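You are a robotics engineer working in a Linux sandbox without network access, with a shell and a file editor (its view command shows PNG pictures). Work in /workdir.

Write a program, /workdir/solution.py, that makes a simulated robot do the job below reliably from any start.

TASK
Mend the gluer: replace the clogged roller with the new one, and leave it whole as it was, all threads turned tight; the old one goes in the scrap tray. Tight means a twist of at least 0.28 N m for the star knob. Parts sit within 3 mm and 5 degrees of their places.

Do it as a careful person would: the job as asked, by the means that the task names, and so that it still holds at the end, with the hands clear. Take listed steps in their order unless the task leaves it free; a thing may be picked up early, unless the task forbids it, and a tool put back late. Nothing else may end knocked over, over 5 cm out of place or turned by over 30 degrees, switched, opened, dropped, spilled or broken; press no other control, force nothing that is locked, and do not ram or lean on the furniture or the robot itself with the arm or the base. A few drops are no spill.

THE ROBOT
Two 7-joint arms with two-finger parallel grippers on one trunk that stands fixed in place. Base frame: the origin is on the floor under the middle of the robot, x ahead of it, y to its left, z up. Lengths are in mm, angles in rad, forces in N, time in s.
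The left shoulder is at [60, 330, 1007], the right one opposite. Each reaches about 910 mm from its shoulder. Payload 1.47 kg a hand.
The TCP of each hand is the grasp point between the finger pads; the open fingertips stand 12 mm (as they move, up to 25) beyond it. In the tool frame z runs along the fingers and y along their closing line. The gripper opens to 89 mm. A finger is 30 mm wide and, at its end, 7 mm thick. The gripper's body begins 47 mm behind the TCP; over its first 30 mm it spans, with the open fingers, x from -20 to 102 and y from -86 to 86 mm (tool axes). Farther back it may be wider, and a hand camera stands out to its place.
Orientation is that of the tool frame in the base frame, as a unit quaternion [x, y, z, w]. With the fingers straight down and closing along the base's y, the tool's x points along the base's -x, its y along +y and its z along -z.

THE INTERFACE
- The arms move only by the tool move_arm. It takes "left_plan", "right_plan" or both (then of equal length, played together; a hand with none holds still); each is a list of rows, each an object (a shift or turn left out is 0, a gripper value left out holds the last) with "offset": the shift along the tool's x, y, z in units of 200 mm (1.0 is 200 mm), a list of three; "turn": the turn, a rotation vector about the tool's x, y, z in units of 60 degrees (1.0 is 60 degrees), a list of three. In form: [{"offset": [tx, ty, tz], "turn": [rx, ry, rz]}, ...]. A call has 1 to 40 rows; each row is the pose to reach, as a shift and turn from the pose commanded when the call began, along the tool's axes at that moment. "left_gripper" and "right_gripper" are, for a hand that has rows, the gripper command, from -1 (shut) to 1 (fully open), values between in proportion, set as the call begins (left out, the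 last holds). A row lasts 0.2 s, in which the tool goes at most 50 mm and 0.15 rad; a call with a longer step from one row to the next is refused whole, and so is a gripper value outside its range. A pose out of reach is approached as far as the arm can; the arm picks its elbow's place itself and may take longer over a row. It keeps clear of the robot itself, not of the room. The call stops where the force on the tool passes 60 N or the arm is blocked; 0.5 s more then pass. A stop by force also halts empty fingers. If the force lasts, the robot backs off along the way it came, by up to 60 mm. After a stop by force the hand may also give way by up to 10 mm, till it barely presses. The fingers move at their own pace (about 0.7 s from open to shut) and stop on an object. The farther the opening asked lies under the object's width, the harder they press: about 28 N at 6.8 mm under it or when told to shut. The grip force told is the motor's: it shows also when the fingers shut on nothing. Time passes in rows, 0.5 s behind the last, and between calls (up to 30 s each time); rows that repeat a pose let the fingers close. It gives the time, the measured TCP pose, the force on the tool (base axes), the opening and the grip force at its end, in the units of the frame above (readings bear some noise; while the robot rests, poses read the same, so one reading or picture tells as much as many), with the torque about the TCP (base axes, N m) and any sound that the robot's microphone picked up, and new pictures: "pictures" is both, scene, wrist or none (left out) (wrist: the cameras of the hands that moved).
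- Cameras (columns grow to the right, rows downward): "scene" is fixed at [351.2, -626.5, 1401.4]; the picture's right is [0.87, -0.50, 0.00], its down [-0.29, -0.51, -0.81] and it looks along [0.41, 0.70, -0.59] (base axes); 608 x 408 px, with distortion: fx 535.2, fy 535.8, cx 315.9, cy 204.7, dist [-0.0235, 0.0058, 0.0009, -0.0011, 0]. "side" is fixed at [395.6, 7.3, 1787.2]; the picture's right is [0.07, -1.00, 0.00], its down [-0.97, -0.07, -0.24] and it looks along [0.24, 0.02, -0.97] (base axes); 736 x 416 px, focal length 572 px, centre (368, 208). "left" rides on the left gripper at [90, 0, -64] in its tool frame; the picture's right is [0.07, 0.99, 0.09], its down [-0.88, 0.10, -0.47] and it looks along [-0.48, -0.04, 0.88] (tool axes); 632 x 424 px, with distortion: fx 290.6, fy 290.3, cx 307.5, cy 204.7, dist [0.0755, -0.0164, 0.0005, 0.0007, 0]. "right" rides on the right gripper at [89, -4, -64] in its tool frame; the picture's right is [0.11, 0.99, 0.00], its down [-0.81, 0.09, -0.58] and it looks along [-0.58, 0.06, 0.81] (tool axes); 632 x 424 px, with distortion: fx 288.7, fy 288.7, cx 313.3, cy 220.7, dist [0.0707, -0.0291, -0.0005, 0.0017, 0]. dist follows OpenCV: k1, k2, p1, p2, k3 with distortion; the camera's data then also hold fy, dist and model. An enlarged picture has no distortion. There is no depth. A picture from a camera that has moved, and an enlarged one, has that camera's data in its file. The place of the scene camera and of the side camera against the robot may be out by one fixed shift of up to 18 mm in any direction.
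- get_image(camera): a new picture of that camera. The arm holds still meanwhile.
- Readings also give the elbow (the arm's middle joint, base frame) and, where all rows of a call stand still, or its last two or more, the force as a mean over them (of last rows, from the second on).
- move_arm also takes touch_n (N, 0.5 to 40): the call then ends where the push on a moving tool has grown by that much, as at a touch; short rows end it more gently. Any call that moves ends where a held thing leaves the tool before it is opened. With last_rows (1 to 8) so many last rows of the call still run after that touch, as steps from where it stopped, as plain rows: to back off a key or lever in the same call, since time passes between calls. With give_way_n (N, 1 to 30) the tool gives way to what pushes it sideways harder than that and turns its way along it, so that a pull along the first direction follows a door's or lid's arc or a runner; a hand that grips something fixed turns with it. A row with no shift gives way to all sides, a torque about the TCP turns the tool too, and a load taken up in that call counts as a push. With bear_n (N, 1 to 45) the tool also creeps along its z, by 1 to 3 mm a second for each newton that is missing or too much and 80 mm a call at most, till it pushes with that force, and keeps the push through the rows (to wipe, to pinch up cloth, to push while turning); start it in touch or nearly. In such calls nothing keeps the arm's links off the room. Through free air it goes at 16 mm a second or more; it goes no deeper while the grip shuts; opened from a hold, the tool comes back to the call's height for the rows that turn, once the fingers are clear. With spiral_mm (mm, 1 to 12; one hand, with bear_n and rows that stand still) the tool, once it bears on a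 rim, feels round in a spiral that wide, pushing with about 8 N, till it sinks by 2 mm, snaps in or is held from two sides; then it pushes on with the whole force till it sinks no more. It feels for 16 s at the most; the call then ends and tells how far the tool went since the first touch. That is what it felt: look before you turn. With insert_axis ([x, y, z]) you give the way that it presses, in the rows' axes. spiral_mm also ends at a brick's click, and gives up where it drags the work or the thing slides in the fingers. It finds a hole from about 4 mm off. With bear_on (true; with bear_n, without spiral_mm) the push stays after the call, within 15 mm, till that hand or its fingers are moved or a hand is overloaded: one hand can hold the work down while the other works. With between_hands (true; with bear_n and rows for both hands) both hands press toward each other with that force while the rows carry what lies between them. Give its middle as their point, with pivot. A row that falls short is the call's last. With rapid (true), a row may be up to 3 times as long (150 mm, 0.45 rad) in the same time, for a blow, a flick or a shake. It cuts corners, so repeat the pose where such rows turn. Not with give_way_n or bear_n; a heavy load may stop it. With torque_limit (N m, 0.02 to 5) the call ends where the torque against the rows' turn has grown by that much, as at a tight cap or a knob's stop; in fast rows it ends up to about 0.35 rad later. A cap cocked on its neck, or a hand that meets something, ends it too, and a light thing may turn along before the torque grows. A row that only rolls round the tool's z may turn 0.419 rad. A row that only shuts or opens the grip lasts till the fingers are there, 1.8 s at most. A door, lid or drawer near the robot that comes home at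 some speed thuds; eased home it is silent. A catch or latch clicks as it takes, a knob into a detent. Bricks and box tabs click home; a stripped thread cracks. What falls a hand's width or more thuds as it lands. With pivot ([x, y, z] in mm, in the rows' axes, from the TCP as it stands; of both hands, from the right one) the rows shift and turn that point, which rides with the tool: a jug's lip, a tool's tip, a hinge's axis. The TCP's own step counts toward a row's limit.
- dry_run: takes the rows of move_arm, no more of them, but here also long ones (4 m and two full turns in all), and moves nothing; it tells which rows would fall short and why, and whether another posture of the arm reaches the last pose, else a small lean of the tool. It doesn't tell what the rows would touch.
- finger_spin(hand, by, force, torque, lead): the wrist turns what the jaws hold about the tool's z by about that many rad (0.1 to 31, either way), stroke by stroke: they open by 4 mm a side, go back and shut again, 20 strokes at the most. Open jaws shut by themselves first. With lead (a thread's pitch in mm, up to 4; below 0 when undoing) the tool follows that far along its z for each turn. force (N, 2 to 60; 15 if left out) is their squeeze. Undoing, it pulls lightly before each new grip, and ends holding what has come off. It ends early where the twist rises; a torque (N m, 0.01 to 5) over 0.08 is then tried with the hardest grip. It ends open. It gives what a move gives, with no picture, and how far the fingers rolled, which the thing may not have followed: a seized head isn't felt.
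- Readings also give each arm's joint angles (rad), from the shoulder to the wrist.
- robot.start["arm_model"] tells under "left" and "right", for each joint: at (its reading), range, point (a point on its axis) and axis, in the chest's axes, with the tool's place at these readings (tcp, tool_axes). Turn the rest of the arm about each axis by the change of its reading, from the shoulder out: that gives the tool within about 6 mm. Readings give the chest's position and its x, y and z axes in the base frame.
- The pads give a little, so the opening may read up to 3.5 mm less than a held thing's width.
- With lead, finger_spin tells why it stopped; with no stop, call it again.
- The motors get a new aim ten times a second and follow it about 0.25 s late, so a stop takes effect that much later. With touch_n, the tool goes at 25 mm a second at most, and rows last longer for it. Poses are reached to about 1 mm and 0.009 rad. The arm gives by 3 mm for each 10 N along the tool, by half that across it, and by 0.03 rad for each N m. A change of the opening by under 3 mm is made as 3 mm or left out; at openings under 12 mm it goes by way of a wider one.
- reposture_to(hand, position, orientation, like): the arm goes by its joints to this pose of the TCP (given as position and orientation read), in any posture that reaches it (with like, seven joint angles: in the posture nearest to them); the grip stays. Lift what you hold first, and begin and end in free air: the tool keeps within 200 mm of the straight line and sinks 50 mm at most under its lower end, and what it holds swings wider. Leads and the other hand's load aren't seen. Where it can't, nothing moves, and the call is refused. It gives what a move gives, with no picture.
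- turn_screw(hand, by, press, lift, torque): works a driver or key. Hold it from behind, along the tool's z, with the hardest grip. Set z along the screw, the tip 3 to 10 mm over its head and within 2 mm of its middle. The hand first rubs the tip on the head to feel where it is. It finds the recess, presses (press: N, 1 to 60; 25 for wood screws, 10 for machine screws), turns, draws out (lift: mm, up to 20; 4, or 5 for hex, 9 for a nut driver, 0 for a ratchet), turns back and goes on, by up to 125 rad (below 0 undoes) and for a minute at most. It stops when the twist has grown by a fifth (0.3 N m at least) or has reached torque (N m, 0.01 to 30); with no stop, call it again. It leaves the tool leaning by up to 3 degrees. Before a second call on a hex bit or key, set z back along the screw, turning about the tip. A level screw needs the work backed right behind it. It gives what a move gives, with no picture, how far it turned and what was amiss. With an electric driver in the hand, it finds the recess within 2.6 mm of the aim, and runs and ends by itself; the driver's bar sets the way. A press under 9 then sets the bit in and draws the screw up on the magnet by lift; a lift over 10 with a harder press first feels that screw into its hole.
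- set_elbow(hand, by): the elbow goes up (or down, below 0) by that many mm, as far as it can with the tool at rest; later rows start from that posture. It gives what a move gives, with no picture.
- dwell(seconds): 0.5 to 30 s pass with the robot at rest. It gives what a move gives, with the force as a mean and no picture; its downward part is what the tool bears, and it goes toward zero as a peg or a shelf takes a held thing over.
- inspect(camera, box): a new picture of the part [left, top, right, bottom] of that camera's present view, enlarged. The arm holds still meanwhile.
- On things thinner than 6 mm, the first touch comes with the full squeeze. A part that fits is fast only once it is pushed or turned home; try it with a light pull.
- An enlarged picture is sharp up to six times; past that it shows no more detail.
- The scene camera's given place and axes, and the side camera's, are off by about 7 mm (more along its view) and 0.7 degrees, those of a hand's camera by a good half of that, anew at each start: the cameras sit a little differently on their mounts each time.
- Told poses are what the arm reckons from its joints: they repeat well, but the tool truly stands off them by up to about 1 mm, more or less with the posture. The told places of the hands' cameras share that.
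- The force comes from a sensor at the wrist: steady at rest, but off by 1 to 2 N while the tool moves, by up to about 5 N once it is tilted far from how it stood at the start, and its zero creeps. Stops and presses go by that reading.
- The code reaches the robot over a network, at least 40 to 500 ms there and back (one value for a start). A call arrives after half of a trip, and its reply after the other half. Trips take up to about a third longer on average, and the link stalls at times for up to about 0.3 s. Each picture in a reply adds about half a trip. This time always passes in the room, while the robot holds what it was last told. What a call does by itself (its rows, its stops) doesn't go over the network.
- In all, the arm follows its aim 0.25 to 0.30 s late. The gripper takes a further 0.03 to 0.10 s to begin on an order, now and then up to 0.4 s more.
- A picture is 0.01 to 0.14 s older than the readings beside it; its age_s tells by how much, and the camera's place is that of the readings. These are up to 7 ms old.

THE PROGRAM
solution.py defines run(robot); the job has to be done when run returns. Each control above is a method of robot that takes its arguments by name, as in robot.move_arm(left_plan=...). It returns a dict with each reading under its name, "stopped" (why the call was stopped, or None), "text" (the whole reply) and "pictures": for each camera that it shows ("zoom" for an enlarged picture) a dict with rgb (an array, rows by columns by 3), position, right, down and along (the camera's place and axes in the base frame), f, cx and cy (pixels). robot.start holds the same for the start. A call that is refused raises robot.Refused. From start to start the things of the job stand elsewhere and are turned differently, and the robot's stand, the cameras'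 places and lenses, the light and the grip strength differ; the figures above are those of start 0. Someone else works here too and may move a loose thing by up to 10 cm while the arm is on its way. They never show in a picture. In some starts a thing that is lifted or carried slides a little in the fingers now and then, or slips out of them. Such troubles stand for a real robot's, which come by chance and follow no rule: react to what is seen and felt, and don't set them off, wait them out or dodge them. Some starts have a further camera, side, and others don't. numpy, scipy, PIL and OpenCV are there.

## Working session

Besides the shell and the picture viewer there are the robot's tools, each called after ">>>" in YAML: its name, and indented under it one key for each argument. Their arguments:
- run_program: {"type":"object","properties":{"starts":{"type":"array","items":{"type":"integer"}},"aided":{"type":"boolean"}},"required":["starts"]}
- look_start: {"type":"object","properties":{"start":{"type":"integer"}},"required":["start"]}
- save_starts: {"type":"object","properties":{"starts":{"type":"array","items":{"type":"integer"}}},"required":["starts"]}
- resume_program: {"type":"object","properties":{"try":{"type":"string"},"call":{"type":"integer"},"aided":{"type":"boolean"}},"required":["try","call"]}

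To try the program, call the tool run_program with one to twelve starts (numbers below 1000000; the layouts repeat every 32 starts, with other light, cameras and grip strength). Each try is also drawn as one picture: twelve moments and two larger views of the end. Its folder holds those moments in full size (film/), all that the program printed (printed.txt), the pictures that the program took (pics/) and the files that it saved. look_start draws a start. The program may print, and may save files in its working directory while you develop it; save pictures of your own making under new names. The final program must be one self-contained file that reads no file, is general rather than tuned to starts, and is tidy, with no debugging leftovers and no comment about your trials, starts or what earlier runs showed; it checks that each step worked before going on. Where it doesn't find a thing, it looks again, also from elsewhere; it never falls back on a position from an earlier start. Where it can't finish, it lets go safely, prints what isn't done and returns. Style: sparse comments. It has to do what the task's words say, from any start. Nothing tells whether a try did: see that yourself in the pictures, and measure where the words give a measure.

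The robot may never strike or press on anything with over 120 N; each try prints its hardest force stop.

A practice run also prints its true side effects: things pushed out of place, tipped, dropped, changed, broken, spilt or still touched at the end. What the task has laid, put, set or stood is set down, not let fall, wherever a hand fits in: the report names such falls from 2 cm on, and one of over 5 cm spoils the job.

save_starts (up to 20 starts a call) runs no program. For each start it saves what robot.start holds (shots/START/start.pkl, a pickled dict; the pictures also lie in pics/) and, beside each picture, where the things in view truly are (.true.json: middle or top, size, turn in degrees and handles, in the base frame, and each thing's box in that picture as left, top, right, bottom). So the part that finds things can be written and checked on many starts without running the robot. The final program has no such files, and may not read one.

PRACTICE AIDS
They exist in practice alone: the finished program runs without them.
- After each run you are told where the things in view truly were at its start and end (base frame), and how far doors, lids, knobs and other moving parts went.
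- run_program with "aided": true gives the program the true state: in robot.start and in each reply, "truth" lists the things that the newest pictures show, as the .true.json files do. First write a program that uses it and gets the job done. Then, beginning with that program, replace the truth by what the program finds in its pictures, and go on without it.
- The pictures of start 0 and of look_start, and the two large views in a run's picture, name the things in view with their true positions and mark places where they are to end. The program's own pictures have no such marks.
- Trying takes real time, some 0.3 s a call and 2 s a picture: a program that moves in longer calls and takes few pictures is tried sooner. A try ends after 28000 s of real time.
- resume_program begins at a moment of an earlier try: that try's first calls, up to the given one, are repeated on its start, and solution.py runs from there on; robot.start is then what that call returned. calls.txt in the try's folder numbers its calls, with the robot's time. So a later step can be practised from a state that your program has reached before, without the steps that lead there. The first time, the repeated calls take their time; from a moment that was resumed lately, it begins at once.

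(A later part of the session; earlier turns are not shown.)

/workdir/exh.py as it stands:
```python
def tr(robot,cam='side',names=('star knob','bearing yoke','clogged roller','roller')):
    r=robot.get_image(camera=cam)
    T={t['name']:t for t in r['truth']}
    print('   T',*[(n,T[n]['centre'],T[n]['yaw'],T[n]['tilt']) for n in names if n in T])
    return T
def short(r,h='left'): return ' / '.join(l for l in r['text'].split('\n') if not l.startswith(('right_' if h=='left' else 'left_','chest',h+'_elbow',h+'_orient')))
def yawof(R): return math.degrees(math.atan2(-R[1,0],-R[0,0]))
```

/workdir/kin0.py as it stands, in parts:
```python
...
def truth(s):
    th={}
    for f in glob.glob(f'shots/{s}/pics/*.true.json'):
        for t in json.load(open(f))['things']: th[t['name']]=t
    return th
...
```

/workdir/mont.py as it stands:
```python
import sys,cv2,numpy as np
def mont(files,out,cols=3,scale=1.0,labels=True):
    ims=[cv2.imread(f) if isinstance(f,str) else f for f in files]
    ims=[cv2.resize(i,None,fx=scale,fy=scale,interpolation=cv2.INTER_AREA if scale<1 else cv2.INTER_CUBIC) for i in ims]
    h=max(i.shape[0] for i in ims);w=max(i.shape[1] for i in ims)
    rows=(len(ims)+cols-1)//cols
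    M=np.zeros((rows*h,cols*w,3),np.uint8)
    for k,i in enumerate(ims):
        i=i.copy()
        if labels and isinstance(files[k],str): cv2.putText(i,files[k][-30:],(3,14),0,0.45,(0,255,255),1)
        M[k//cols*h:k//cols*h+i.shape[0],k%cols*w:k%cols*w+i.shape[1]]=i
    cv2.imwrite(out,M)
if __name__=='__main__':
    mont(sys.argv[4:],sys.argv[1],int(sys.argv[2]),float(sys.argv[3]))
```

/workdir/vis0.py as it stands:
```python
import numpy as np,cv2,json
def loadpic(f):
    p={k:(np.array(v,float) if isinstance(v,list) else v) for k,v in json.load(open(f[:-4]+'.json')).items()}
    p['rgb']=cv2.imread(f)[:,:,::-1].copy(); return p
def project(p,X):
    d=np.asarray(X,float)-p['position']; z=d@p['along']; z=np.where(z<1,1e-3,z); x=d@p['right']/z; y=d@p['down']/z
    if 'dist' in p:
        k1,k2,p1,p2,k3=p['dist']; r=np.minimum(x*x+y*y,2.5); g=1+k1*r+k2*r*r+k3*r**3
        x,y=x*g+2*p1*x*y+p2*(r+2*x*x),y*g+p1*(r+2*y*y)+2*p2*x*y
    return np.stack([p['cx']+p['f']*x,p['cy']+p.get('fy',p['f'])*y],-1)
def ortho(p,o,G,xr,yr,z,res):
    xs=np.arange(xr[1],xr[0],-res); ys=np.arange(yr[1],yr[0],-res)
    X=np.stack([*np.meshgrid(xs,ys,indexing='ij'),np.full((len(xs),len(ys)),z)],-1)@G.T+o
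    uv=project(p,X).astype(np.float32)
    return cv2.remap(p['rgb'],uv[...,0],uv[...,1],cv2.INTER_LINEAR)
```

>>> run_program:
  starts: [0,6,13,17,22,25,28,31]
  aided: true

```text
start 0: the program crashed; ended at 3 s after 2 calls; force stops 0; side effects: none; picture: runs/010_start0/film.png
truly, at the start (base frame, mm): roller middle [696.0, -246.0, 768.0], turned -38.0 degrees; bearing yoke middle [635.0, 66.0, 822.0], turned -94.0 degrees; star knob middle [677.0, 63.0, 845.0], turned -130.0 degrees; clogged roller middle [614.0, 63.0, 806.0], turned -94.0 degrees; cem scrap top [660.0, 324.0, 744.0], turned -105.0 degrees; scrap tray middle [660.0, 324.0, 758.0], turned -105.0 degrees
truly, at the end (base frame, mm): roller middle [696.0, -246.0, 768.0], turned -38.0 degrees; bearing yoke middle [635.0, 66.0, 822.0], turned -94.0 degrees; star knob middle [677.0, 63.0, 845.0], turned -130.0 degrees; clogged roller middle [614.0, 63.0, 806.0], turned -94.0 degrees; cem scrap top [660.0, 324.0, 744.0], turned -105.0 degrees; scrap tray middle [660.0, 324.0, 758.0], turned -105.0 degrees
Traceback (most recent call last):
  File "solution.py", line 64, in run
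    snap(robot,A,'survey')
    ~~~~^^^^^^^^^^^^^^^^^^
  File "solution.py", line 57, in snap
    r=robot.get_image(camera=A.side); A.take(r)
                                      ~~~~~~^^^
  File "solution.py", line 19, in take
    s.p=np.array(r[h+'_position'],float); s.R=Rot.from_quat(r[h+'_orientation']).as_matrix()
                 ~^^^^^^^^^^^^^^^
KeyError: 'left_position'

start 6: the program crashed; ended at 1 s after 2 calls; force stops 0; side effects: none; picture: runs/010_start6/film.png
truly, at the start (base frame, mm): roller middle [627.0, -195.0, 768.0], turned -170.0 degrees; bearing yoke middle [645.0, 143.0, 821.0], turned -87.0 degrees; star knob middle [687.0, 145.0, 845.0], turned 77.0 degrees; clogged roller middle [624.0, 137.0, 805.0], turned -87.0 degrees; cem scrap top [664.0, 374.0, 743.0], turned -69.0 degrees; roller cradle middle [649.0, -199.0, 757.0], turned -104.0 degrees
truly, at the end (base frame, mm): roller middle [627.0, -195.0, 768.0], turned -170.0 degrees; bearing yoke middle [645.0, 143.0, 821.0], turned -87.0 degrees; star knob middle [687.0, 145.0, 845.0], turned 77.0 degrees; clogged roller middle [624.0, 137.0, 805.0], turned -87.0 degrees; cem scrap top [664.0, 374.0, 743.0], turned -69.0 degrees; scrap tray middle [664.0, 374.0, 757.0], turned -69.0 degrees; roller cradle middle [649.0, -199.0, 757.0], turned -104.0 degrees
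Traceback (most recent call last):
  File "solution.py", line 64, in run
    snap(robot,A,'survey')
    ~~~~^^^^^^^^^^^^^^^^^^
  File "solution.py", line 57, in snap
    r=robot.get_image(camera=A.side); A.take(r)
                                      ~~~~~~^^^
  File "solution.py", line 19, in take
    s.p=np.array(r[h+'_position'],float); s.R=Rot.from_quat(r[h+'_orientation']).as_matrix()
                 ~^^^^^^^^^^^^^^^
KeyError: 'left_position'

start 13: the program crashed; ended at 2 s after 2 calls; force stops 0; side effects: none; picture: runs/010_start13/film.png
truly, at the start (base frame, mm): roller middle [739.0, -153.0, 765.0], turned -47.0 degrees; bearing yoke middle [696.0, 123.0, 818.0], turned -89.0 degrees; star knob middle [738.0, 124.0, 842.0], turned -54.0 degrees; clogged roller middle [675.0, 117.0, 802.0], turned -89.0 degrees; cem scrap top [743.0, 348.0, 740.0], turned -89.0 degrees
truly, at the end (base frame, mm): roller middle [739.0, -153.0, 765.0], turned -47.0 degrees; bearing yoke middle [696.0, 123.0, 818.0], turned -89.0 degrees; star knob middle [738.0, 124.0, 842.0], turned -54.0 degrees; clogged roller middle [675.0, 117.0, 802.0], turned -89.0 degrees; cem scrap top [743.0, 348.0, 740.0], turned -89.0 degrees; scrap tray middle [743.0, 348.0, 754.0], turned -89.0 degrees
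Traceback (most recent call last):
  File "solution.py", line 64, in run
    snap(robot,A,'survey')
    ~~~~^^^^^^^^^^^^^^^^^^
  File "solution.py", line 57, in snap
    r=robot.get_image(camera=A.side); A.take(r)
                                      ~~~~~~^^^
  File "solution.py", line 19, in take
    s.p=np.array(r[h+'_position'],float); s.R=Rot.from_quat(r[h+'_orientation']).as_matrix()
                 ~^^^^^^^^^^^^^^^
KeyError: 'left_position'

start 17: the program crashed; ended at 3 s after 2 calls; force stops 0; side effects: none; picture: runs/010_start17/film.png
truly, at the start (base frame, mm): roller middle [753.0, -404.0, 768.0], turned -174.0 degrees; bearing yoke middle [683.0, -52.0, 822.0], turned -92.0 degrees; star knob middle [725.0, -53.0, 844.0], turned -92.0 degrees; clogged roller middle [661.0, -56.0, 806.0], turned -92.0 degrees; cem scrap top [758.0, 222.0, 744.0], turned -68.0 degrees; scrap tray middle [758.0, 222.0, 757.0], turned -68.0 degrees
truly, at the end (base frame, mm): roller middle [753.0, -404.0, 768.0], turned -174.0 degrees; bearing yoke middle [683.0, -52.0, 822.0], turned -92.0 degrees; star knob middle [725.0, -53.0, 844.0], turned -92.0 degrees; clogged roller middle [661.0, -56.0, 806.0], turned -92.0 degrees; cem scrap top [758.0, 222.0, 744.0], turned -68.0 degrees; scrap tray middle [758.0, 222.0, 757.0], turned -68.0 degrees
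Traceback (most recent call last):
  File "solution.py", line 64, in run
    snap(robot,A,'survey')
    ~~~~^^^^^^^^^^^^^^^^^^
  File "solution.py", line 57, in snap
    r=robot.get_image(camera=A.side); A.take(r)
                                      ~~~~~~^^^
  File "solution.py", line 19, in take
    s.p=np.array(r[h+'_position'],float); s.R=Rot.from_quat(r[h+'_orientation']).as_matrix()
                 ~^^^^^^^^^^^^^^^
KeyError: 'left_position'

start 22: the program crashed; ended at 2 s after 2 calls; force stops 0; side effects: none; picture: runs/010_start22/film.png
truly, at the start (base frame, mm): roller middle [588.0, -465.0, 758.0], turned 23.0 degrees; bearing yoke middle [642.0, -83.0, 812.0], turned -95.0 degrees; star knob middle [684.0, -86.0, 834.0], turned -95.0 degrees; clogged roller middle [621.0, -86.0, 796.0], turned -95.0 degrees; cem scrap top [663.0, 174.0, 734.0], turned -76.0 degrees; roller cradle middle [593.0, -446.0, 748.0], turned -83.0 degrees
truly, at the end (base frame, mm): roller middle [588.0, -465.0, 758.0], turned 23.0 degrees; bearing yoke middle [642.0, -83.0, 812.0], turned -95.0 degrees; star knob middle [684.0, -86.0, 834.0], turned -95.0 degrees; clogged roller middle [621.0, -86.0, 796.0], turned -95.0 degrees; cem scrap top [663.0, 174.0, 734.0], turned -76.0 degrees; scrap tray middle [663.0, 174.0, 748.0], turned -76.0 degrees; roller cradle middle [593.0, -446.0, 748.0], turned -83.0 degrees
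Traceback (most recent call last):
  File "solution.py", line 64, in run
    snap(robot,A,'survey')
    ~~~~^^^^^^^^^^^^^^^^^^
  File "solution.py", line 57, in snap
    r=robot.get_image(camera=A.side); A.take(r)
                                      ~~~~~~^^^
  File "solution.py", line 19, in take
    s.p=np.array(r[h+'_position'],float); s.R=Rot.from_quat(r[h+'_orientation']).as_matrix()
                 ~^^^^^^^^^^^^^^^
KeyError: 'left_position'

start 25: the program crashed; ended at 3 s after 2 calls; force stops 0; side effects: none; picture: runs/010_start25/film.png
truly, at the start (base frame, mm): roller middle [794.0, -59.0, 759.0], turned 48.0 degrees; bearing yoke middle [645.0, 171.0, 813.0], turned -86.0 degrees; star knob middle [687.0, 174.0, 837.0], turned 145.0 degrees; clogged roller middle [625.0, 165.0, 797.0], turned -86.0 degrees; cem scrap top [727.0, 444.0, 735.0], turned -74.0 degrees
truly, at the end (base frame, mm): roller middle [794.0, -59.0, 759.0], turned 48.0 degrees; bearing yoke middle [645.0, 171.0, 813.0], turned -86.0 degrees; star knob middle [687.0, 174.0, 837.0], turned 145.0 degrees; clogged roller middle [625.0, 165.0, 797.0], turned -86.0 degrees; cem scrap top [727.0, 444.0, 735.0], turned -74.0 degrees; scrap tray middle [727.0, 444.0, 749.0], turned -74.0 degrees
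Traceback (most recent call last):
  File "solution.py", line 64, in run
    snap(robot,A,'survey')
    ~~~~^^^^^^^^^^^^^^^^^^
  File "solution.py", line 57, in snap
    r=robot.get_image(camera=A.side); A.take(r)
                                      ~~~~~~^^^
  File "solution.py", line 19, in take
    s.p=np.array(r[h+'_position'],float); s.R=Rot.from_quat(r[h+'_orientation']).as_matrix()
                 ~^^^^^^^^^^^^^^^
KeyError: 'left_position'

start 28: the program crashed; ended at 2 s after 2 calls; force stops 0; side effects: none; picture: runs/010_start28/film.png
truly, at the start (base frame, mm): roller middle [542.0, -363.0, 781.0], turned -86.0 degrees; bearing yoke middle [634.0, -104.0, 831.0], turned -96.0 degrees; star knob middle [676.0, -108.0, 853.0], turned -96.0 degrees; clogged roller middle [613.0, -107.0, 815.0], turned -96.0 degrees; cem scrap top [636.0, 184.0, 753.0], turned -103.0 degrees; roller cradle middle [543.0, -363.0, 767.0], turned -86.0 degrees; scrap tray middle [636.0, 184.0, 766.0], turned -103.0 degrees
truly, at the end (base frame, mm): roller middle [542.0, -363.0, 781.0], turned -86.0 degrees; bearing yoke middle [634.0, -104.0, 831.0], turned -96.0 degrees; star knob middle [676.0, -108.0, 853.0], turned -96.0 degrees; clogged roller middle [613.0, -107.0, 815.0], turned -96.0 degrees; cem scrap top [636.0, 184.0, 753.0], turned -103.0 degrees; scrap tray middle [636.0, 184.0, 766.0], turned -103.0 degrees; roller cradle middle [543.0, -363.0, 767.0], turned -86.0 degrees
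Traceback (most recent call last):
  File "solution.py", line 64, in run
    snap(robot,A,'survey')
    ~~~~^^^^^^^^^^^^^^^^^^
  File "solution.py", line 57, in snap
    r=robot.get_image(camera=A.side); A.take(r)
                                      ~~~~~~^^^
  File "solution.py", line 19, in take
    s.p=np.array(r[h+'_position'],float); s.R=Rot.from_quat(r[h+'_orientation']).as_matrix()
                 ~^^^^^^^^^^^^^^^
KeyError: 'left_position'

start 31: the program crashed; ended at 2 s after 2 calls; force stops 0; side effects: none; picture: runs/010_start31/film.png
truly, at the start (base frame, mm): roller middle [570.0, -313.0, 773.0], turned -137.0 degrees; bearing yoke middle [621.0, -70.0, 823.0], turned -94.0 degrees; star knob middle [663.0, -73.0, 846.0], turned 123.0 degrees; clogged roller middle [599.0, -73.0, 807.0], turned -94.0 degrees; cem scrap top [596.0, 201.0, 745.0], turned -93.0 degrees; scrap tray middle [596.0, 201.0, 759.0], turned -93.0 degrees; roller cradle middle [571.0, -314.0, 759.0], turned -137.0 degrees
truly, at the end (base frame, mm): roller middle [570.0, -313.0, 773.0], turned -137.0 degrees; bearing yoke middle [621.0, -70.0, 823.0], turned -94.0 degrees; star knob middle [663.0, -73.0, 846.0], turned 123.0 degrees; clogged roller middle [599.0, -73.0, 807.0], turned -94.0 degrees; cem scrap top [596.0, 201.0, 745.0], turned -93.0 degrees; scrap tray middle [596.0, 201.0, 759.0], turned -93.0 degrees; roller cradle middle [571.0, -314.0, 759.0], turned -137.0 degrees
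Traceback (most recent call last):
  File "solution.py", line 64, in run
    snap(robot,A,'survey')
    ~~~~^^^^^^^^^^^^^^^^^^
  File "solution.py", line 57, in snap
    r=robot.get_image(camera=A.side); A.take(r)
                                      ~~~~~~^^^
  File "solution.py", line 19, in take
    s.p=np.array(r[h+'_position'],float); s.R=Rot.from_quat(r[h+'_orientation']).as_matrix()
                 ~^^^^^^^^^^^^^^^
KeyError: 'left_position'
```

```bash
cd /workdir; rm -rf runs/010_*; sed -i "s/r=robot.get_image(camera=A.side); A.take(r)/r=A.go(quiet=True,pictures='wrist')/" ex7.py; cat lib0.py exh.py ex7.py > solution.py
```

```text
(no output)
```

>>> run_program:
  starts: [0]
  aided: true

```text
start 0: the program ran to its end; ended at 95 s after 44 calls; force stops 0; side effects: none; picture: runs/011_start0/film.png
truly, at the start (base frame, mm): roller middle [696.0, -246.0, 768.0], turned -38.0 degrees; bearing yoke middle [635.0, 66.0, 822.0], turned -94.0 degrees; star knob middle [677.0, 63.0, 845.0], turned -130.0 degrees; clogged roller middle [614.0, 63.0, 806.0], turned -94.0 degrees; cem scrap top [660.0, 324.0, 744.0], turned -105.0 degrees; scrap tray middle [660.0, 324.0, 758.0], turned -105.0 degrees
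truly, at the end (base frame, mm): roller middle [696.0, -246.0, 768.0], turned -38.0 degrees; bearing yoke middle [635.0, 66.0, 822.0], turned -94.0 degrees; star knob middle [677.0, 63.0, 845.0], turned -130.0 degrees; clogged roller middle [614.0, 63.0, 806.0], turned -94.0 degrees; cem scrap top [660.0, 324.0, 744.0], turned -105.0 degrees; scrap tray middle [660.0, 324.0, 758.0], turned -105.0 degrees; roller cradle middle [689.0, -246.0, 758.0], turned -95.0 degrees; sealed gear oil tin middle [1006.0, -553.0, 805.0], turned -138.0 degrees
```

```bash
cd /workdir; ls runs/011_start0; python3 mont.py v/a.png 5 0.6 $(ls runs/011_start0/pics/*.png | grep -v 000_)
```

```text
calls.txt
film
film.png
pics
printed.txt
solution.py
views.pkl
```

View /workdir/v/a.png

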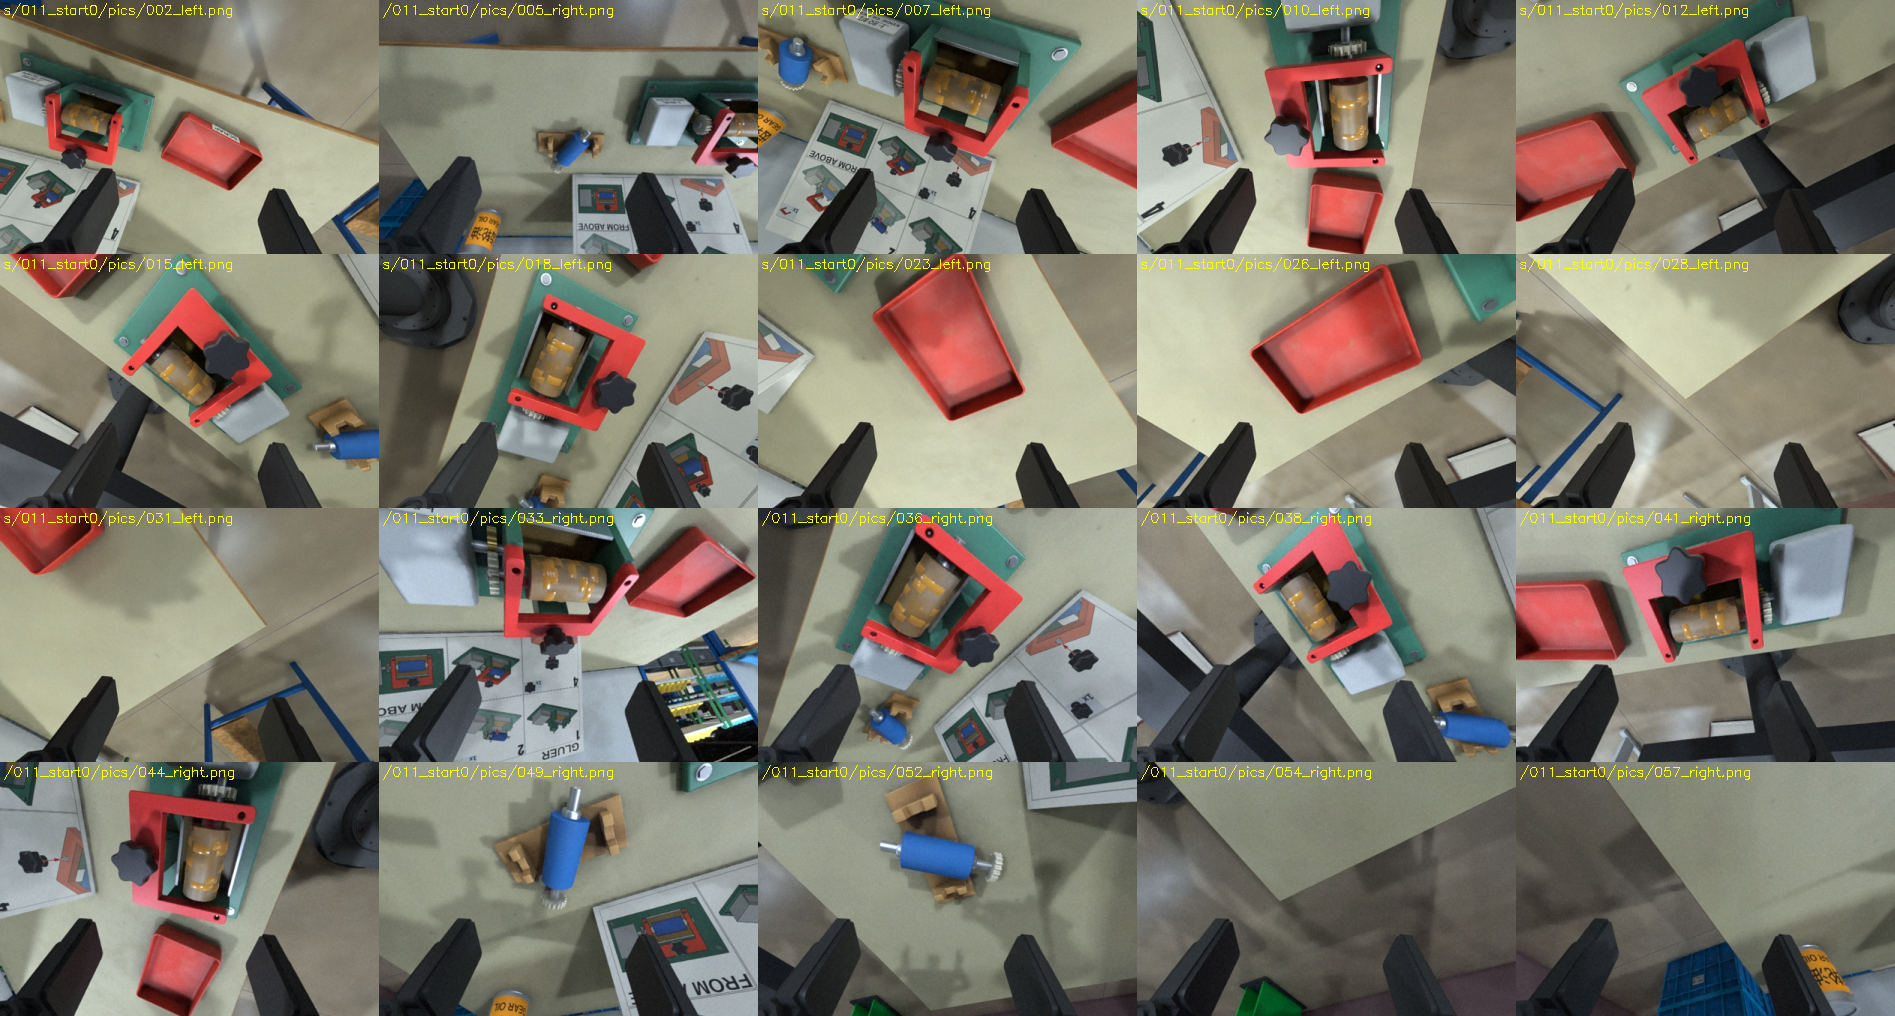

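>>> run_program:
  starts: [6,13,17,22,25,28,31]
  aided: true

```text
start 6: the program ran to its end; ended at 85 s after 44 calls; force stops 0; side effects: none; picture: runs/012_start6/film.png
truly, at the start (base frame, mm): roller middle [627.0, -195.0, 768.0], turned -170.0 degrees; bearing yoke middle [645.0, 143.0, 821.0], turned -87.0 degrees; star knob middle [687.0, 145.0, 845.0], turned 77.0 degrees; clogged roller middle [624.0, 137.0, 805.0], turned -87.0 degrees; cem scrap top [664.0, 374.0, 743.0], turned -69.0 degrees; roller cradle middle [649.0, -199.0, 757.0], turned -104.0 degrees
truly, at the end (base frame, mm): roller middle [627.0, -195.0, 768.0], turned -170.0 degrees; bearing yoke middle [645.0, 143.0, 821.0], turned -87.0 degrees; star knob middle [687.0, 145.0, 845.0], turned 77.0 degrees; clogged roller middle [624.0, 137.0, 805.0], turned -87.0 degrees; cem scrap top [664.0, 374.0, 743.0], turned -69.0 degrees; scrap tray middle [664.0, 374.0, 757.0], turned -69.0 degrees

start 13: the program ran to its end; ended at 91 s after 44 calls; force stops 0; side effects: none; picture: runs/012_start13/film.png
truly, at the start (base frame, mm): roller middle [739.0, -153.0, 765.0], turned -47.0 degrees; bearing yoke middle [696.0, 123.0, 818.0], turned -89.0 degrees; star knob middle [738.0, 124.0, 842.0], turned -54.0 degrees; clogged roller middle [675.0, 117.0, 802.0], turned -89.0 degrees; cem scrap top [743.0, 348.0, 740.0], turned -89.0 degrees
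truly, at the end (base frame, mm): roller middle [739.0, -153.0, 765.0], turned -47.0 degrees; bearing yoke middle [696.0, 123.0, 818.0], turned -89.0 degrees; star knob middle [738.0, 124.0, 842.0], turned -54.0 degrees; clogged roller middle [675.0, 117.0, 802.0], turned -89.0 degrees; cem scrap top [743.0, 348.0, 740.0], turned -89.0 degrees; scrap tray middle [743.0, 348.0, 754.0], turned -89.0 degrees

start 17: the program ran to its end; ended at 89 s after 44 calls; force stops 0; side effects: none; picture: runs/012_start17/film.png
truly, at the start (base frame, mm): roller middle [753.0, -404.0, 768.0], turned -174.0 degrees; bearing yoke middle [683.0, -52.0, 822.0], turned -92.0 degrees; star knob middle [725.0, -53.0, 844.0], turned -92.0 degrees; clogged roller middle [661.0, -56.0, 806.0], turned -92.0 degrees; cem scrap top [758.0, 222.0, 744.0], turned -68.0 degrees; scrap tray middle [758.0, 222.0, 757.0], turned -68.0 degrees
truly, at the end (base frame, mm): roller middle [753.0, -404.0, 768.0], turned -174.0 degrees; bearing yoke middle [683.0, -52.0, 822.0], turned -92.0 degrees; star knob middle [725.0, -53.0, 844.0], turned -92.0 degrees; clogged roller middle [661.0, -56.0, 806.0], turned -92.0 degrees; cem scrap top [758.0, 222.0, 744.0], turned -68.0 degrees; roller cradle middle [762.0, -407.0, 758.0], turned -46.0 degrees

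start 22: the program ran to its end; ended at 89 s after 44 calls; force stops 0; side effects: none; picture: runs/012_start22/film.png
truly, at the start (base frame, mm): roller middle [588.0, -465.0, 758.0], turned 23.0 degrees; bearing yoke middle [642.0, -83.0, 812.0], turned -95.0 degrees; star knob middle [684.0, -86.0, 834.0], turned -95.0 degrees; clogged roller middle [621.0, -86.0, 796.0], turned -95.0 degrees; cem scrap top [663.0, 174.0, 734.0], turned -76.0 degrees; roller cradle middle [593.0, -446.0, 748.0], turned -83.0 degrees
truly, at the end (base frame, mm): roller middle [588.0, -465.0, 758.0], turned 23.0 degrees; bearing yoke middle [642.0, -83.0, 812.0], turned -95.0 degrees; star knob middle [684.0, -86.0, 834.0], turned -95.0 degrees; clogged roller middle [621.0, -86.0, 796.0], turned -95.0 degrees; cem scrap top [663.0, 174.0, 734.0], turned -76.0 degrees; roller cradle middle [593.0, -446.0, 748.0], turned -83.0 degrees

start 25: the program ran to its end; ended at 94 s after 44 calls; force stops 0; side effects: none; picture: runs/012_start25/film.png
truly, at the start (base frame, mm): roller middle [794.0, -59.0, 759.0], turned 48.0 degrees; bearing yoke middle [645.0, 171.0, 813.0], turned -86.0 degrees; star knob middle [687.0, 174.0, 837.0], turned 145.0 degrees; clogged roller middle [625.0, 165.0, 797.0], turned -86.0 degrees; cem scrap top [727.0, 444.0, 735.0], turned -74.0 degrees
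truly, at the end (base frame, mm): roller middle [794.0, -59.0, 759.0], turned 48.0 degrees; bearing yoke middle [645.0, 171.0, 813.0], turned -86.0 degrees; star knob middle [687.0, 174.0, 837.0], turned 145.0 degrees; clogged roller middle [625.0, 165.0, 797.0], turned -86.0 degrees; cem scrap top [727.0, 444.0, 735.0], turned -74.0 degrees; scrap tray middle [727.0, 444.0, 749.0], turned -74.0 degrees

start 28: the program ran to its end; ended at 85 s after 44 calls; force stops 0; side effects: none; picture: runs/012_start28/film.png
truly, at the start (base frame, mm): roller middle [542.0, -363.0, 781.0], turned -86.0 degrees; bearing yoke middle [634.0, -104.0, 831.0], turned -96.0 degrees; star knob middle [676.0, -108.0, 853.0], turned -96.0 degrees; clogged roller middle [613.0, -107.0, 815.0], turned -96.0 degrees; cem scrap top [636.0, 184.0, 753.0], turned -103.0 degrees; roller cradle middle [543.0, -363.0, 767.0], turned -86.0 degrees; scrap tray middle [636.0, 184.0, 766.0], turned -103.0 degrees
truly, at the end (base frame, mm): roller middle [542.0, -363.0, 781.0], turned -86.0 degrees; bearing yoke middle [634.0, -104.0, 831.0], turned -96.0 degrees; star knob middle [676.0, -108.0, 853.0], turned -96.0 degrees; clogged roller middle [613.0, -107.0, 815.0], turned -96.0 degrees; cem scrap top [636.0, 184.0, 753.0], turned -103.0 degrees; roller cradle middle [543.0, -363.0, 767.0], turned -86.0 degrees; sealed gear oil tin middle [979.0, -708.0, 814.0], turned -72.0 degrees

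start 31: the program ran to its end; ended at 86 s after 44 calls; force stops 0; side effects: none; picture: runs/012_start31/film.png
truly, at the start (base frame, mm): roller middle [570.0, -313.0, 773.0], turned -137.0 degrees; bearing yoke middle [621.0, -70.0, 823.0], turned -94.0 degrees; star knob middle [663.0, -73.0, 846.0], turned 123.0 degrees; clogged roller middle [599.0, -73.0, 807.0], turned -94.0 degrees; cem scrap top [596.0, 201.0, 745.0], turned -93.0 degrees; scrap tray middle [596.0, 201.0, 759.0], turned -93.0 degrees; roller cradle middle [571.0, -314.0, 759.0], turned -137.0 degrees
truly, at the end (base frame, mm): roller middle [570.0, -313.0, 773.0], turned -137.0 degrees; bearing yoke middle [621.0, -70.0, 823.0], turned -94.0 degrees; star knob middle [663.0, -73.0, 846.0], turned 123.0 degrees; clogged roller middle [599.0, -73.0, 807.0], turned -94.0 degrees; cem scrap top [596.0, 201.0, 745.0], turned -93.0 degrees; roller cradle middle [571.0, -314.0, 759.0], turned -137.0 degrees; sealed gear oil tin middle [970.0, -641.0, 806.0], turned -41.0 degrees
```

```bash
cd /workdir; mkdir -p src
cat > src/a_geom.py <<'E'
"""Replace the gluer's clogged roller: knob off, yoke off, swap rollers, yoke on, knob tight."""
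import math

import cv2
import numpy as np
from scipy.spatial.transform import Rotation

# Lengths are in mm and angles in degrees. Poses are 4 x 4 matrices.
EX, EY, EZ = np.eye(3)


class Trouble(Exception):
    pass


def vec(*values):
    return np.array(values, float)


def norm(v):
    return float(np.linalg.norm(v))


def unit(v):
    v = np.asarray(v, float)
    return v / np.maximum(np.linalg.norm(v, axis=-1, keepdims=True), 1e-9)


def wrap(angle, period=360.0):
    return (angle + period / 2) % period - period / 2


def turn(rotvec):
    return Rotation.from_rotvec(np.asarray(rotvec, float), degrees=True).as_matrix()


def rotvec(R):
    return Rotation.from_matrix(R).as_rotvec(degrees=True)


def pose(p=(0, 0, 0), R=None):
    T = np.eye(4)
    T[:3, 3] = p
    if R is not None:
        T[:3, :3] = R
    return T


def flat(p, yaw):
    return pose(p, turn(yaw * EZ))


def nudge(x):
    return pose(x[:3], turn(x[3:6]))


def inv(T):
    return pose(-T[:3, :3].T @ T[:3, 3], T[:3, :3].T)


def apply(T, points):
    return np.asarray(points, float) @ T[:3, :3].T + T[:3, 3]


def heading(v):
    return math.degrees(math.atan2(v[1], v[0]))


def ray(yaw):
    return vec(math.cos(math.radians(yaw)), math.sin(math.radians(yaw)), 0)


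def between(a, b):
    return math.degrees(math.acos(np.clip(unit(a) @ unit(b), -1, 1)))


def rectangle(x0, x1, y0, y1):
    return [(x0, y0), (x1, y0), (x1, y1), (x0, y1)]


def circle(r, n=16, centre=(0, 0)):
    a = np.arange(n) * 2 * math.pi / n
    return np.c_[np.cos(a), np.sin(a)] * r + centre


E
cat > src/b_shape.py <<'E'
# ---------------------------------------------------------------- shapes

RED, GREEN, BLUE, ANY = range(4)
ALONG_Y = pose(R=turn(-90 * EX))


class Shape:
    """Convex solids, which hide things, and samples of rounded edges, which are fitted."""

    def __init__(self):
        self.solids = []
        self.edges = np.zeros((0, 14))

    def solid(self, polygon, z0, z1, frame=None):
        a = np.asarray(polygon, float)
        side = unit(np.roll(a, -1, 0) - a)
        n = np.r_[np.c_[side[:, 1], -side[:, 0], 0 * side[:, 0]], [EZ, -EZ]]
        d = np.r_[(n[:-2, :2] * a).sum(1), z1, -z0]
        if frame is not None:
            n = n @ frame[:3, :3].T
            d = d + n @ frame[:3, 3]
        self.solids.append((n, d))
        return self

    def edge(self, a, b, n1, n2, radius, colour, frame, margin=0.0, gap=2.5):
        length = norm(b - a) - 2 * margin
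        if length <= 0:
            return
        frame = np.eye(4) if frame is None else frame
        t = unit(b - a)
        count = max(1, round(length / gap))
        s = margin + (np.arange(count) + 0.5) * length / count
        core = apply(frame, a + s[:, None] * t - radius * (n1 + n2) / (1 + n1 @ n2))
        rest = np.r_[(np.array([t, n1, n2]) @ frame[:3, :3].T).ravel(), radius, colour]
        self.edges = np.r_[self.edges, np.c_[core, np.tile(rest, (count, 1))]]

    def outline(self, polygon, z0, z1, colour, fillet=0.0, corner=0.0, frame=None, faces=(-1, 1), uprights=True):
        a = np.c_[np.asarray(polygon, float), np.zeros(len(polygon))]
        b = np.roll(a, -1, 0)
        out = np.cross(unit(b - a), EZ)
        for i in range(len(a)):
            for s in faces:
                z = EZ * (z1 if s > 0 else z0)
                self.edge(a[i] + z, b[i] + z, out[i], s * EZ, fillet, colour, frame, corner)
            if uprights and np.cross(out[i - 1], out[i])[2] > 0:
                self.edge(a[i] + z0 * EZ, a[i] + z1 * EZ, out[i - 1], out[i], corner, colour, frame, fillet + 0.5)
        return self

    def block(self, x0, x1, y0, y1, z0, z1, colour=None, **options):
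        polygon = rectangle(x0, x1, y0, y1)
        if colour is not None:
            self.outline(polygon, z0, z1, colour, **options)
        return self.solid(polygon, z0, z1)

    def rod(self, r, z0, z1, colour=None, frame=None, fillet=0.0, faces=(-1, 1)):
        if colour is not None:
            self.outline(circle(r, max(16, int(2.5 * r))), z0, z1, colour, fillet, 0, frame, faces, False)
            self.outline(rectangle(-r, r, -r, r), z0, z1, colour, fillet, r, frame, ())
        return self.solid(circle(r), z0, z1, frame)

    def hides(self, T, points, eye):
        local = inv(T)
        p = apply(local, points)
        d = apply(local, eye) - p
        hidden = np.zeros(len(p), bool)
        for n, limit in self.solids:
            room, rate = limit - 0.6 - p @ n.T, d @ n.T
            t = room / np.where(abs(rate) < 1e-9, 1e-9, rate)
            enter = np.where(rate < -1e-9, t, 0).max(1)
            leave = np.where(rate >= -1e-9, t, 1).min(1)
            hidden |= leave > enter
        return hidden


def fingertip(width):
    """How far the fingertips stand beyond the TCP at this opening."""
    return math.sqrt(55 ** 2 - (width / 2 - 8.9) ** 2) - 30


def fingers(width):
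    tip, shape = fingertip(width), Shape()
    for s in (-1, 1):
        for half, thick, z1 in ((17.5, 10, tip + 3), (17.5, 16, tip - 10), (19, 45, tip - 34)):
            y = sorted((s * (width / 2 - 2), s * (width / 2 + thick)))
            shape.block(-half, half, *y, -60, z1)
    return shape


E
cat > src/d_view.py <<'E'
# ---------------------------------------------------------------- pictures and model fitting

class View:
    """A picture with its camera. `fix` corrects the camera's given place; `masks` hide parts of it."""

    def __init__(self, picture, fix=None, masks=()):
        self.rgb = np.asarray(picture["rgb"], np.float32)
        self.given = pose(picture["position"], np.c_[picture["right"], picture["down"], picture["along"]])
        self.fix = np.eye(4) if fix is None else fix
        self.focal = vec(picture["f"], picture.get("fy", picture["f"]))
        self.centre = vec(picture["cx"], picture["cy"])
        self.dist = np.asarray(picture.get("dist", np.zeros(5)), float)
        self.masks = list(masks)
        self.size = vec(*self.rgb.shape[1::-1])

    @property
    def camera(self):
        return self.given @ self.fix

    def project(self, points, camera=None):
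        c = apply(inv(self.camera if camera is None else camera), points)
        z = np.maximum(c[..., 2], 1e-3)
        x, y = c[..., 0] / z, c[..., 1] / z
        k1, k2, p1, p2, k3 = self.dist
        r = np.minimum(x * x + y * y, 2.5)
        g = 1 + r * (k1 + r * (k2 + r * k3))
        xy = np.stack([x * g + 2 * p1 * x * y + p2 * (r + 2 * x * x), y * g + p1 * (r + 2 * y * y) + 2 * p2 * x * y], -1)
        return xy * self.focal + self.centre

    def inside(self, uv, margin=0):
        return ((uv >= margin) & (uv <= self.size - 1 - margin)).all(-1)

    def sees(self, points, parts=(), margin=2):
        seen = self.inside(self.project(points), margin)
        for shape, T in [*self.masks, *parts]:
            if seen.any():
                seen[seen] = ~shape.hides(T, points[seen], self.camera[:3, 3])
        return seen

    def sample(self, uv, image=None):
        image = self.rgb if image is None else image
        grid = np.clip(uv, -9, 9999).astype(np.float32).reshape(len(uv), -1, 2)
        out = cv2.remap(image, grid, None, cv2.INTER_LINEAR, borderMode=cv2.BORDER_REPLICATE)
        return out.reshape(uv.shape[:-1] + image.shape[2:])


def contour(view, shape, T, parts):
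    """The visible silhouette of a shape: points in its own frame, pixels, outward normals, colours."""
    core, along, n1, n2 = (shape.edges[:, i:i + 3] for i in (0, 3, 6, 9))
    sight = core - apply(inv(T), view.camera[:3, 3])
    out = unit(np.cross(along, sight))
    out *= np.sign((out * (n1 + n2)).sum(1))[:, None]
    points = core + out * shape.edges[:, 12:13]
    keep = (sight * n1).sum(1) * (sight * n2).sum(1) < 0
    keep[keep] = view.sees(apply(T, points[keep] + 0.3 * out[keep]), parts, 4)
    points, along, out = points[keep], along[keep], out[keep]
    uv = view.project(apply(T, points))
    normal = unit(view.project(apply(T, points + 0.1 * along)) - uv)[:, ::-1] * (1, -1)
    normal *= np.sign((normal * (view.project(apply(T, points + 0.1 * out)) - uv)).sum(1))[:, None]
    return points, uv, normal, shape.edges[keep, 13].astype(int)


CONTRAST = np.array([[1, -1, 0], [-1, 1, 0], [-1, 0, 1], [0, 0, 0]], float)


def find_edges(view, uv, normal, colours, reach):
    """Along each normal, the offset of the best edge within reach, and its strength."""
    steps = np.arange(-reach - 2, reach + 2.1, 0.5)
    across = normal[:, ::-1] * (1, -1)
    line = uv[:, None] + steps[None, :, None] * normal[:, None]
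    profile = sum(view.sample(line + k * across[:, None]) for k in (-1.2, 0, 1.2)) / 3
    drop = profile[:, :-4] + profile[:, 1:-3] - profile[:, 3:-1] - profile[:, 4:]
    strength = np.where((colours == ANY)[:, None], np.linalg.norm(drop, axis=2) * 0.5,
                        (drop * CONTRAST[colours][:, None]).sum(2)) / 2
    steps = steps[2:-2]
    left, mid, right = strength[:, :-2], strength[:, 1:-1], strength[:, 2:]
    merit = np.where((mid >= left) & (mid > right) & (mid > 0), np.sqrt(abs(mid)), 0)
    merit = merit * np.exp(-0.5 * (steps[1:-1] / reach) ** 2)
    i, k = np.arange(len(uv)), merit.argmax(1)
    a, b, c = left[i, k], mid[i, k], right[i, k]
    offset = steps[1:-1][k] + 0.25 * (a - c) / np.minimum(a - 2 * b + c, -1e-6)
    found = merit[i, k] > 0
    return np.where(found, offset, 0), np.where(found, b, 0)


def fit(views, place, spread, reaches=(14, 9, 6, 4, 3, 2.5, 2.5), others=(), calibrate=False, start=None):
    """Fits the parts `place(x)` to the edges in the views; `spread` is how far each x is expected from 0.

    Returns x and the share of the silhouette that was found. With `calibrate` the camera's fix is fitted too.
    """
    n = len(spread)
    spread = np.r_[spread, 0.3, [5, 5, 5, 0.6, 0.6, 0.6] if calibrate else []]
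    x = np.zeros(len(spread))
    if start is not None:
        x[:n] = start
    fix, share = views[0].fix, 0.0

    def errors(x):
        poses = [T for _, T in place(x[:n])]
        lens = fix @ nudge(x[n + 1:]) if calibrate else None
        return np.concatenate([
            ((v.project(apply(poses[i], p), v.given @ lens if calibrate else None) - goal) * normal).sum(1) + x[n]
            for v, i, p, goal, normal, _ in matches])

    for reach in reaches:
        parts, matches = place(x[:n]), []
        for view in views:
            for i, (shape, T) in enumerate(parts):
                points, uv, normal, colours = contour(view, shape, T, [*parts, *others])
                if len(points):
                    offset, strength = find_edges(view, uv, normal, colours, reach)
                    matches.append((view, i, points, uv + offset[:, None] * normal, normal, strength))
        if sum(len(m[2]) for m in matches) < 12:
            return x[:n], 0.0
        strength = np.concatenate([m[5] for m in matches])
        trust = np.clip((strength - 3) / 12, 0, 1)
        e = errors(x)
        J = np.array([(errors(x + 0.01 * d) - e) / 0.01 for d in np.eye(len(x))]).T
        step = np.zeros(len(x))
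        for scale in (0.6, 0.4, 0.25, 0.2, 0.2):
            scale *= reach
            w = trust / (1 + ((e + J @ step) / scale) ** 2) ** 2 / (scale + 0.5) ** 2
            step = -np.linalg.solve(J.T @ (J * w[:, None]) + np.diag(spread ** -2.0), J.T @ (w * e) + x / spread ** 2)
        x = x + step
        share = float(np.mean((abs(e + J @ step) < 1.0) & (strength > 6)))
        if calibrate:
            for view in views:
                view.fix = fix @ nudge(x[n + 1:])
    return x[:n], share


E
cat > dev.py <<'E'
import glob,pickle,json,sys,time
for f in sorted(glob.glob('/workdir/src/[a-e]_*.py')): exec(compile(open(f).read(),f,'exec'))
from mont import mont
from vis0 import loadpic
from kin0 import truth
np.set_printoptions(precision=2,suppress=True,linewidth=200)
def mk(v,fix=None): return View(v['pic'],fix,[(fingers(v['w']),pose(v['p'],v['R']))])
def runs(): return {int(f.split('start')[1].split('/')[0]):pickle.load(open(f,'rb')) for f in sorted(glob.glob('/workdir/runs/01[12]_*/views.pkl'))}
def draw(view,parts,scale=2,crop=True,pad=25,size=None):
    im=cv2.resize(view.rgb[:,:,::-1].astype(np.uint8),None,fx=scale,fy=scale,interpolation=cv2.INTER_CUBIC); U=[]
    for sh,T in parts:
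        if len(sh.edges)==0: continue
        p,uv,n,c=contour(view,sh,T,parts); U.append(uv)
        for u in uv: cv2.circle(im,tuple(((u+.5)*scale*16-8).astype(int)),12,(0,255,255),-1,cv2.LINE_AA,4)
    U=np.concatenate(U)
    if crop and len(U):
        a=np.maximum((U.min(0)-pad)*scale,0).astype(int); b=((U.max(0)+pad)*scale).astype(int); im=im[a[1]:b[1],a[0]:b[0]]
    if size: k=size/max(im.shape[:2]); im=cv2.resize(im,None,fx=k,fy=k,interpolation=cv2.INTER_AREA)
    return im
def gtruth(s): y=truth(s)['bearing yoke']; return flat(y['centre'],y['yaw']+90)
def orthog(view,G,xr,yr,z,res,grid=10):
    xs=np.arange(xr[1],xr[0],-res); ys=np.arange(yr[1],yr[0],-res)
    X=apply(G,np.stack([*np.meshgrid(xs,ys,indexing='ij'),np.full((len(xs),len(ys)),z)],-1))
    im=np.clip(255*(view.sample(view.project(X))[:,:,::-1]/255)**0.75,0,255).astype(np.uint8).copy(); o=im.copy()
    for x in range(-1000,1000,grid):
        r=int(round((xr[1]-x)/res)); c=int(round((yr[1]-x)/res))
        if 0<=r<len(xs): o[r]=255; 
        if 0<=c<len(ys): o[:,c]=255
    im=cv2.addWeighted(im,.75,o,.25,0)
    for x in range(-1000,1000,2*grid):
        cv2.putText(im,str(x),(0,int((xr[1]-x)/res)+4),0,.4,(0,255,255)); cv2.putText(im,str(x),(int((yr[1]-x)/res)-12,10),0,.4,(0,255,255))
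    return im
E
cat > t2.py <<'E'
from dev import *
def yoke(d):
    hx,hy,xb,ya,hz,f,c=np.array([59,62,25,48,8,1,4])+d
    s=Shape().outline([(-hx,-hy),(hx,-hy),(hx,hy),(-hx,hy),(-hx,ya),(xb,ya),(xb,-ya),(-hx,-ya)],-hz,hz,RED,f,c)
    return s.block(xb,hx-1,-hy+1,hy-1,-hz,hz).block(-hx+1,hx-1,ya,hy,-hz,hz).block(-hx+1,hx-1,-hy,-ya,-hz,hz)
Y=yoke(np.zeros(7))
occ=Shape().rod(23,8,40,frame=pose((42,0,0))).rod(22,-38,38,frame=pose((-21,0,-16))@ALONG_Y).rod(20,-78,-66,frame=pose((-21,0,-16))@ALONG_Y)
C={}
for s,V in runs().items():
    G=gtruth(s)
    for side in('left','right'):
        vs=[mk(v) for v in V if v['tag']=='cal' and v['side']==side]; t=time.time()
        x,sh=fit(vs,lambda x:[(Y,G@flat(x[:3],x[3]))],[10,10,10,5],others=[(occ,G)],calibrate=True)
        T=G@flat(x[:3],x[3]); C[s,side]=(T,vs[0].fix)
        per=[fit([v],lambda x:[(Y,T@nudge(x))],[5,5,5,3,3,3],others=[(occ,G)],reaches=(3,2.5,2.5))[0] for v in vs]
        print(s,side,x,'%.2f'%sh,vs[0].fix[:3,3],rotvec(vs[0].fix[:3,:3]),'per',np.abs(per).max(0),'%.1fs'%(time.time()-t))
        if s==0 and side=='left': mont([draw(v,[(Y,T),(occ,T)],3,size=620) for v in vs[:3]],'v/a.png',3)
pickle.dump(C,open('cal.pkl','wb'))
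E
python3 t2.py
```

```text
0 left [0.15 0.36 0.59 0.14] 0.96 [-1.49 -2.47  2.03] [-0.54  0.13 -0.09] per [0.42 0.22 0.26 0.18 0.12 0.17] 0.1s
0 right [ 0.44 -0.14 -0.3  -0.33] 0.95 [0.42 1.34 9.77] [ 0.35  0.12 -0.02] per [0.74 0.93 1.49 2.09 0.36 0.32] 0.1s
13 left [-0.77  0.36 -0.08  0.74] 0.94 [ 2.76  1.53 -1.06] [-0.17  0.39  0.13] per [0.09 0.14 0.18 0.13 0.24 0.13] 0.1s
13 right [-0.44  0.26  0.66  0.16] 0.86 [ 0.72  1.31 -1.81] [-0.54 -0.06  0.05] per [0.71 0.29 1.96 1.76 0.39 0.11] 0.1s
17 left [-1.48  0.12  0.37 -0.31] 0.94 [ 0.97 -1.77  3.24] [-0.23  0.12  0.03] per [0.16 0.45 0.64 0.26 0.37 0.05] 0.1s
17 right [-0.07  0.14 -1.39 -0.56] 0.94 [-3.03 -0.95  4.83] [-0.2  -0.59  0.15] per [1.18 0.1  1.01 0.98 0.29 0.18] 0.1s
22 left [ 0.09  0.15 -0.01  0.56] 0.96 [ 4.35 -4.49 -9.85] [0.42 0.4  0.04] per [0.21 0.1  0.33 0.25 0.12 0.06] 0.1s
22 right [-0.02  0.86  0.49  0.01] 0.98 [2.08 1.79 2.36] [-0.28  0.17  0.3 ] per [0.26 0.1  0.62 0.38 0.3  0.07] 0.1s
25 left [ 0.56  0.07  0.48 -0.61] 0.95 [-1.81 -0.69 -0.36] [ 0.09 -0.26  0.16] per [0.15 0.08 0.07 0.13 0.2  0.1 ] 0.1s
25 right [-0.2   0.46  0.17 -0.3 ] 0.91 [-5.78  3.09  1.96] [-0.34 -0.08 -0.19] per [0.16 0.2  0.26 0.78 0.24 0.1 ] 0.1s
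28 left [0.32 0.29 0.33 0.52] 0.96 [ 3.16 -2.47  6.47] [-0.06 -0.14  0.06] per [0.2  0.32 0.35 0.3  0.32 0.1 ] 0.1s
28 right [-0.    0.5   0.8  -0.21] 1.00 [ 2.    0.24 -0.81] [0.13 0.06 0.7 ] per [0.29 0.1  0.3  0.37 0.37 0.11] 0.1s
31 left [-0.67 -0.44  0.02  0.07] 0.97 [ 4.59  0.64 -5.98] [-0.25 -0.42 -0.38] per [0.25 0.19 0.61 0.46 0.51 0.11] 0.1s
31 right [-0.56  0.52  0.44 -0.17] 0.98 [-5.54  0.42 -2.08] [-0.13 -0.03 -0.11] per [0.2  0.1  0.44 0.21 0.22 0.06] 0.1s
6 left [-0.07  0.01  0.54 -0.49] 0.94 [-4.46  0.18 -3.52] [-0.12  0.14 -0.15] per [0.09 0.06 0.27 0.27 0.4  0.19] 0.1s
6 right [-0.06  0.17 -0.03 -0.49] 0.89 [0.61 4.75 3.01] [-0.67 -0.08  0.04] per [0.86 0.64 0.78 0.54 0.4  0.25] 0.1s
```

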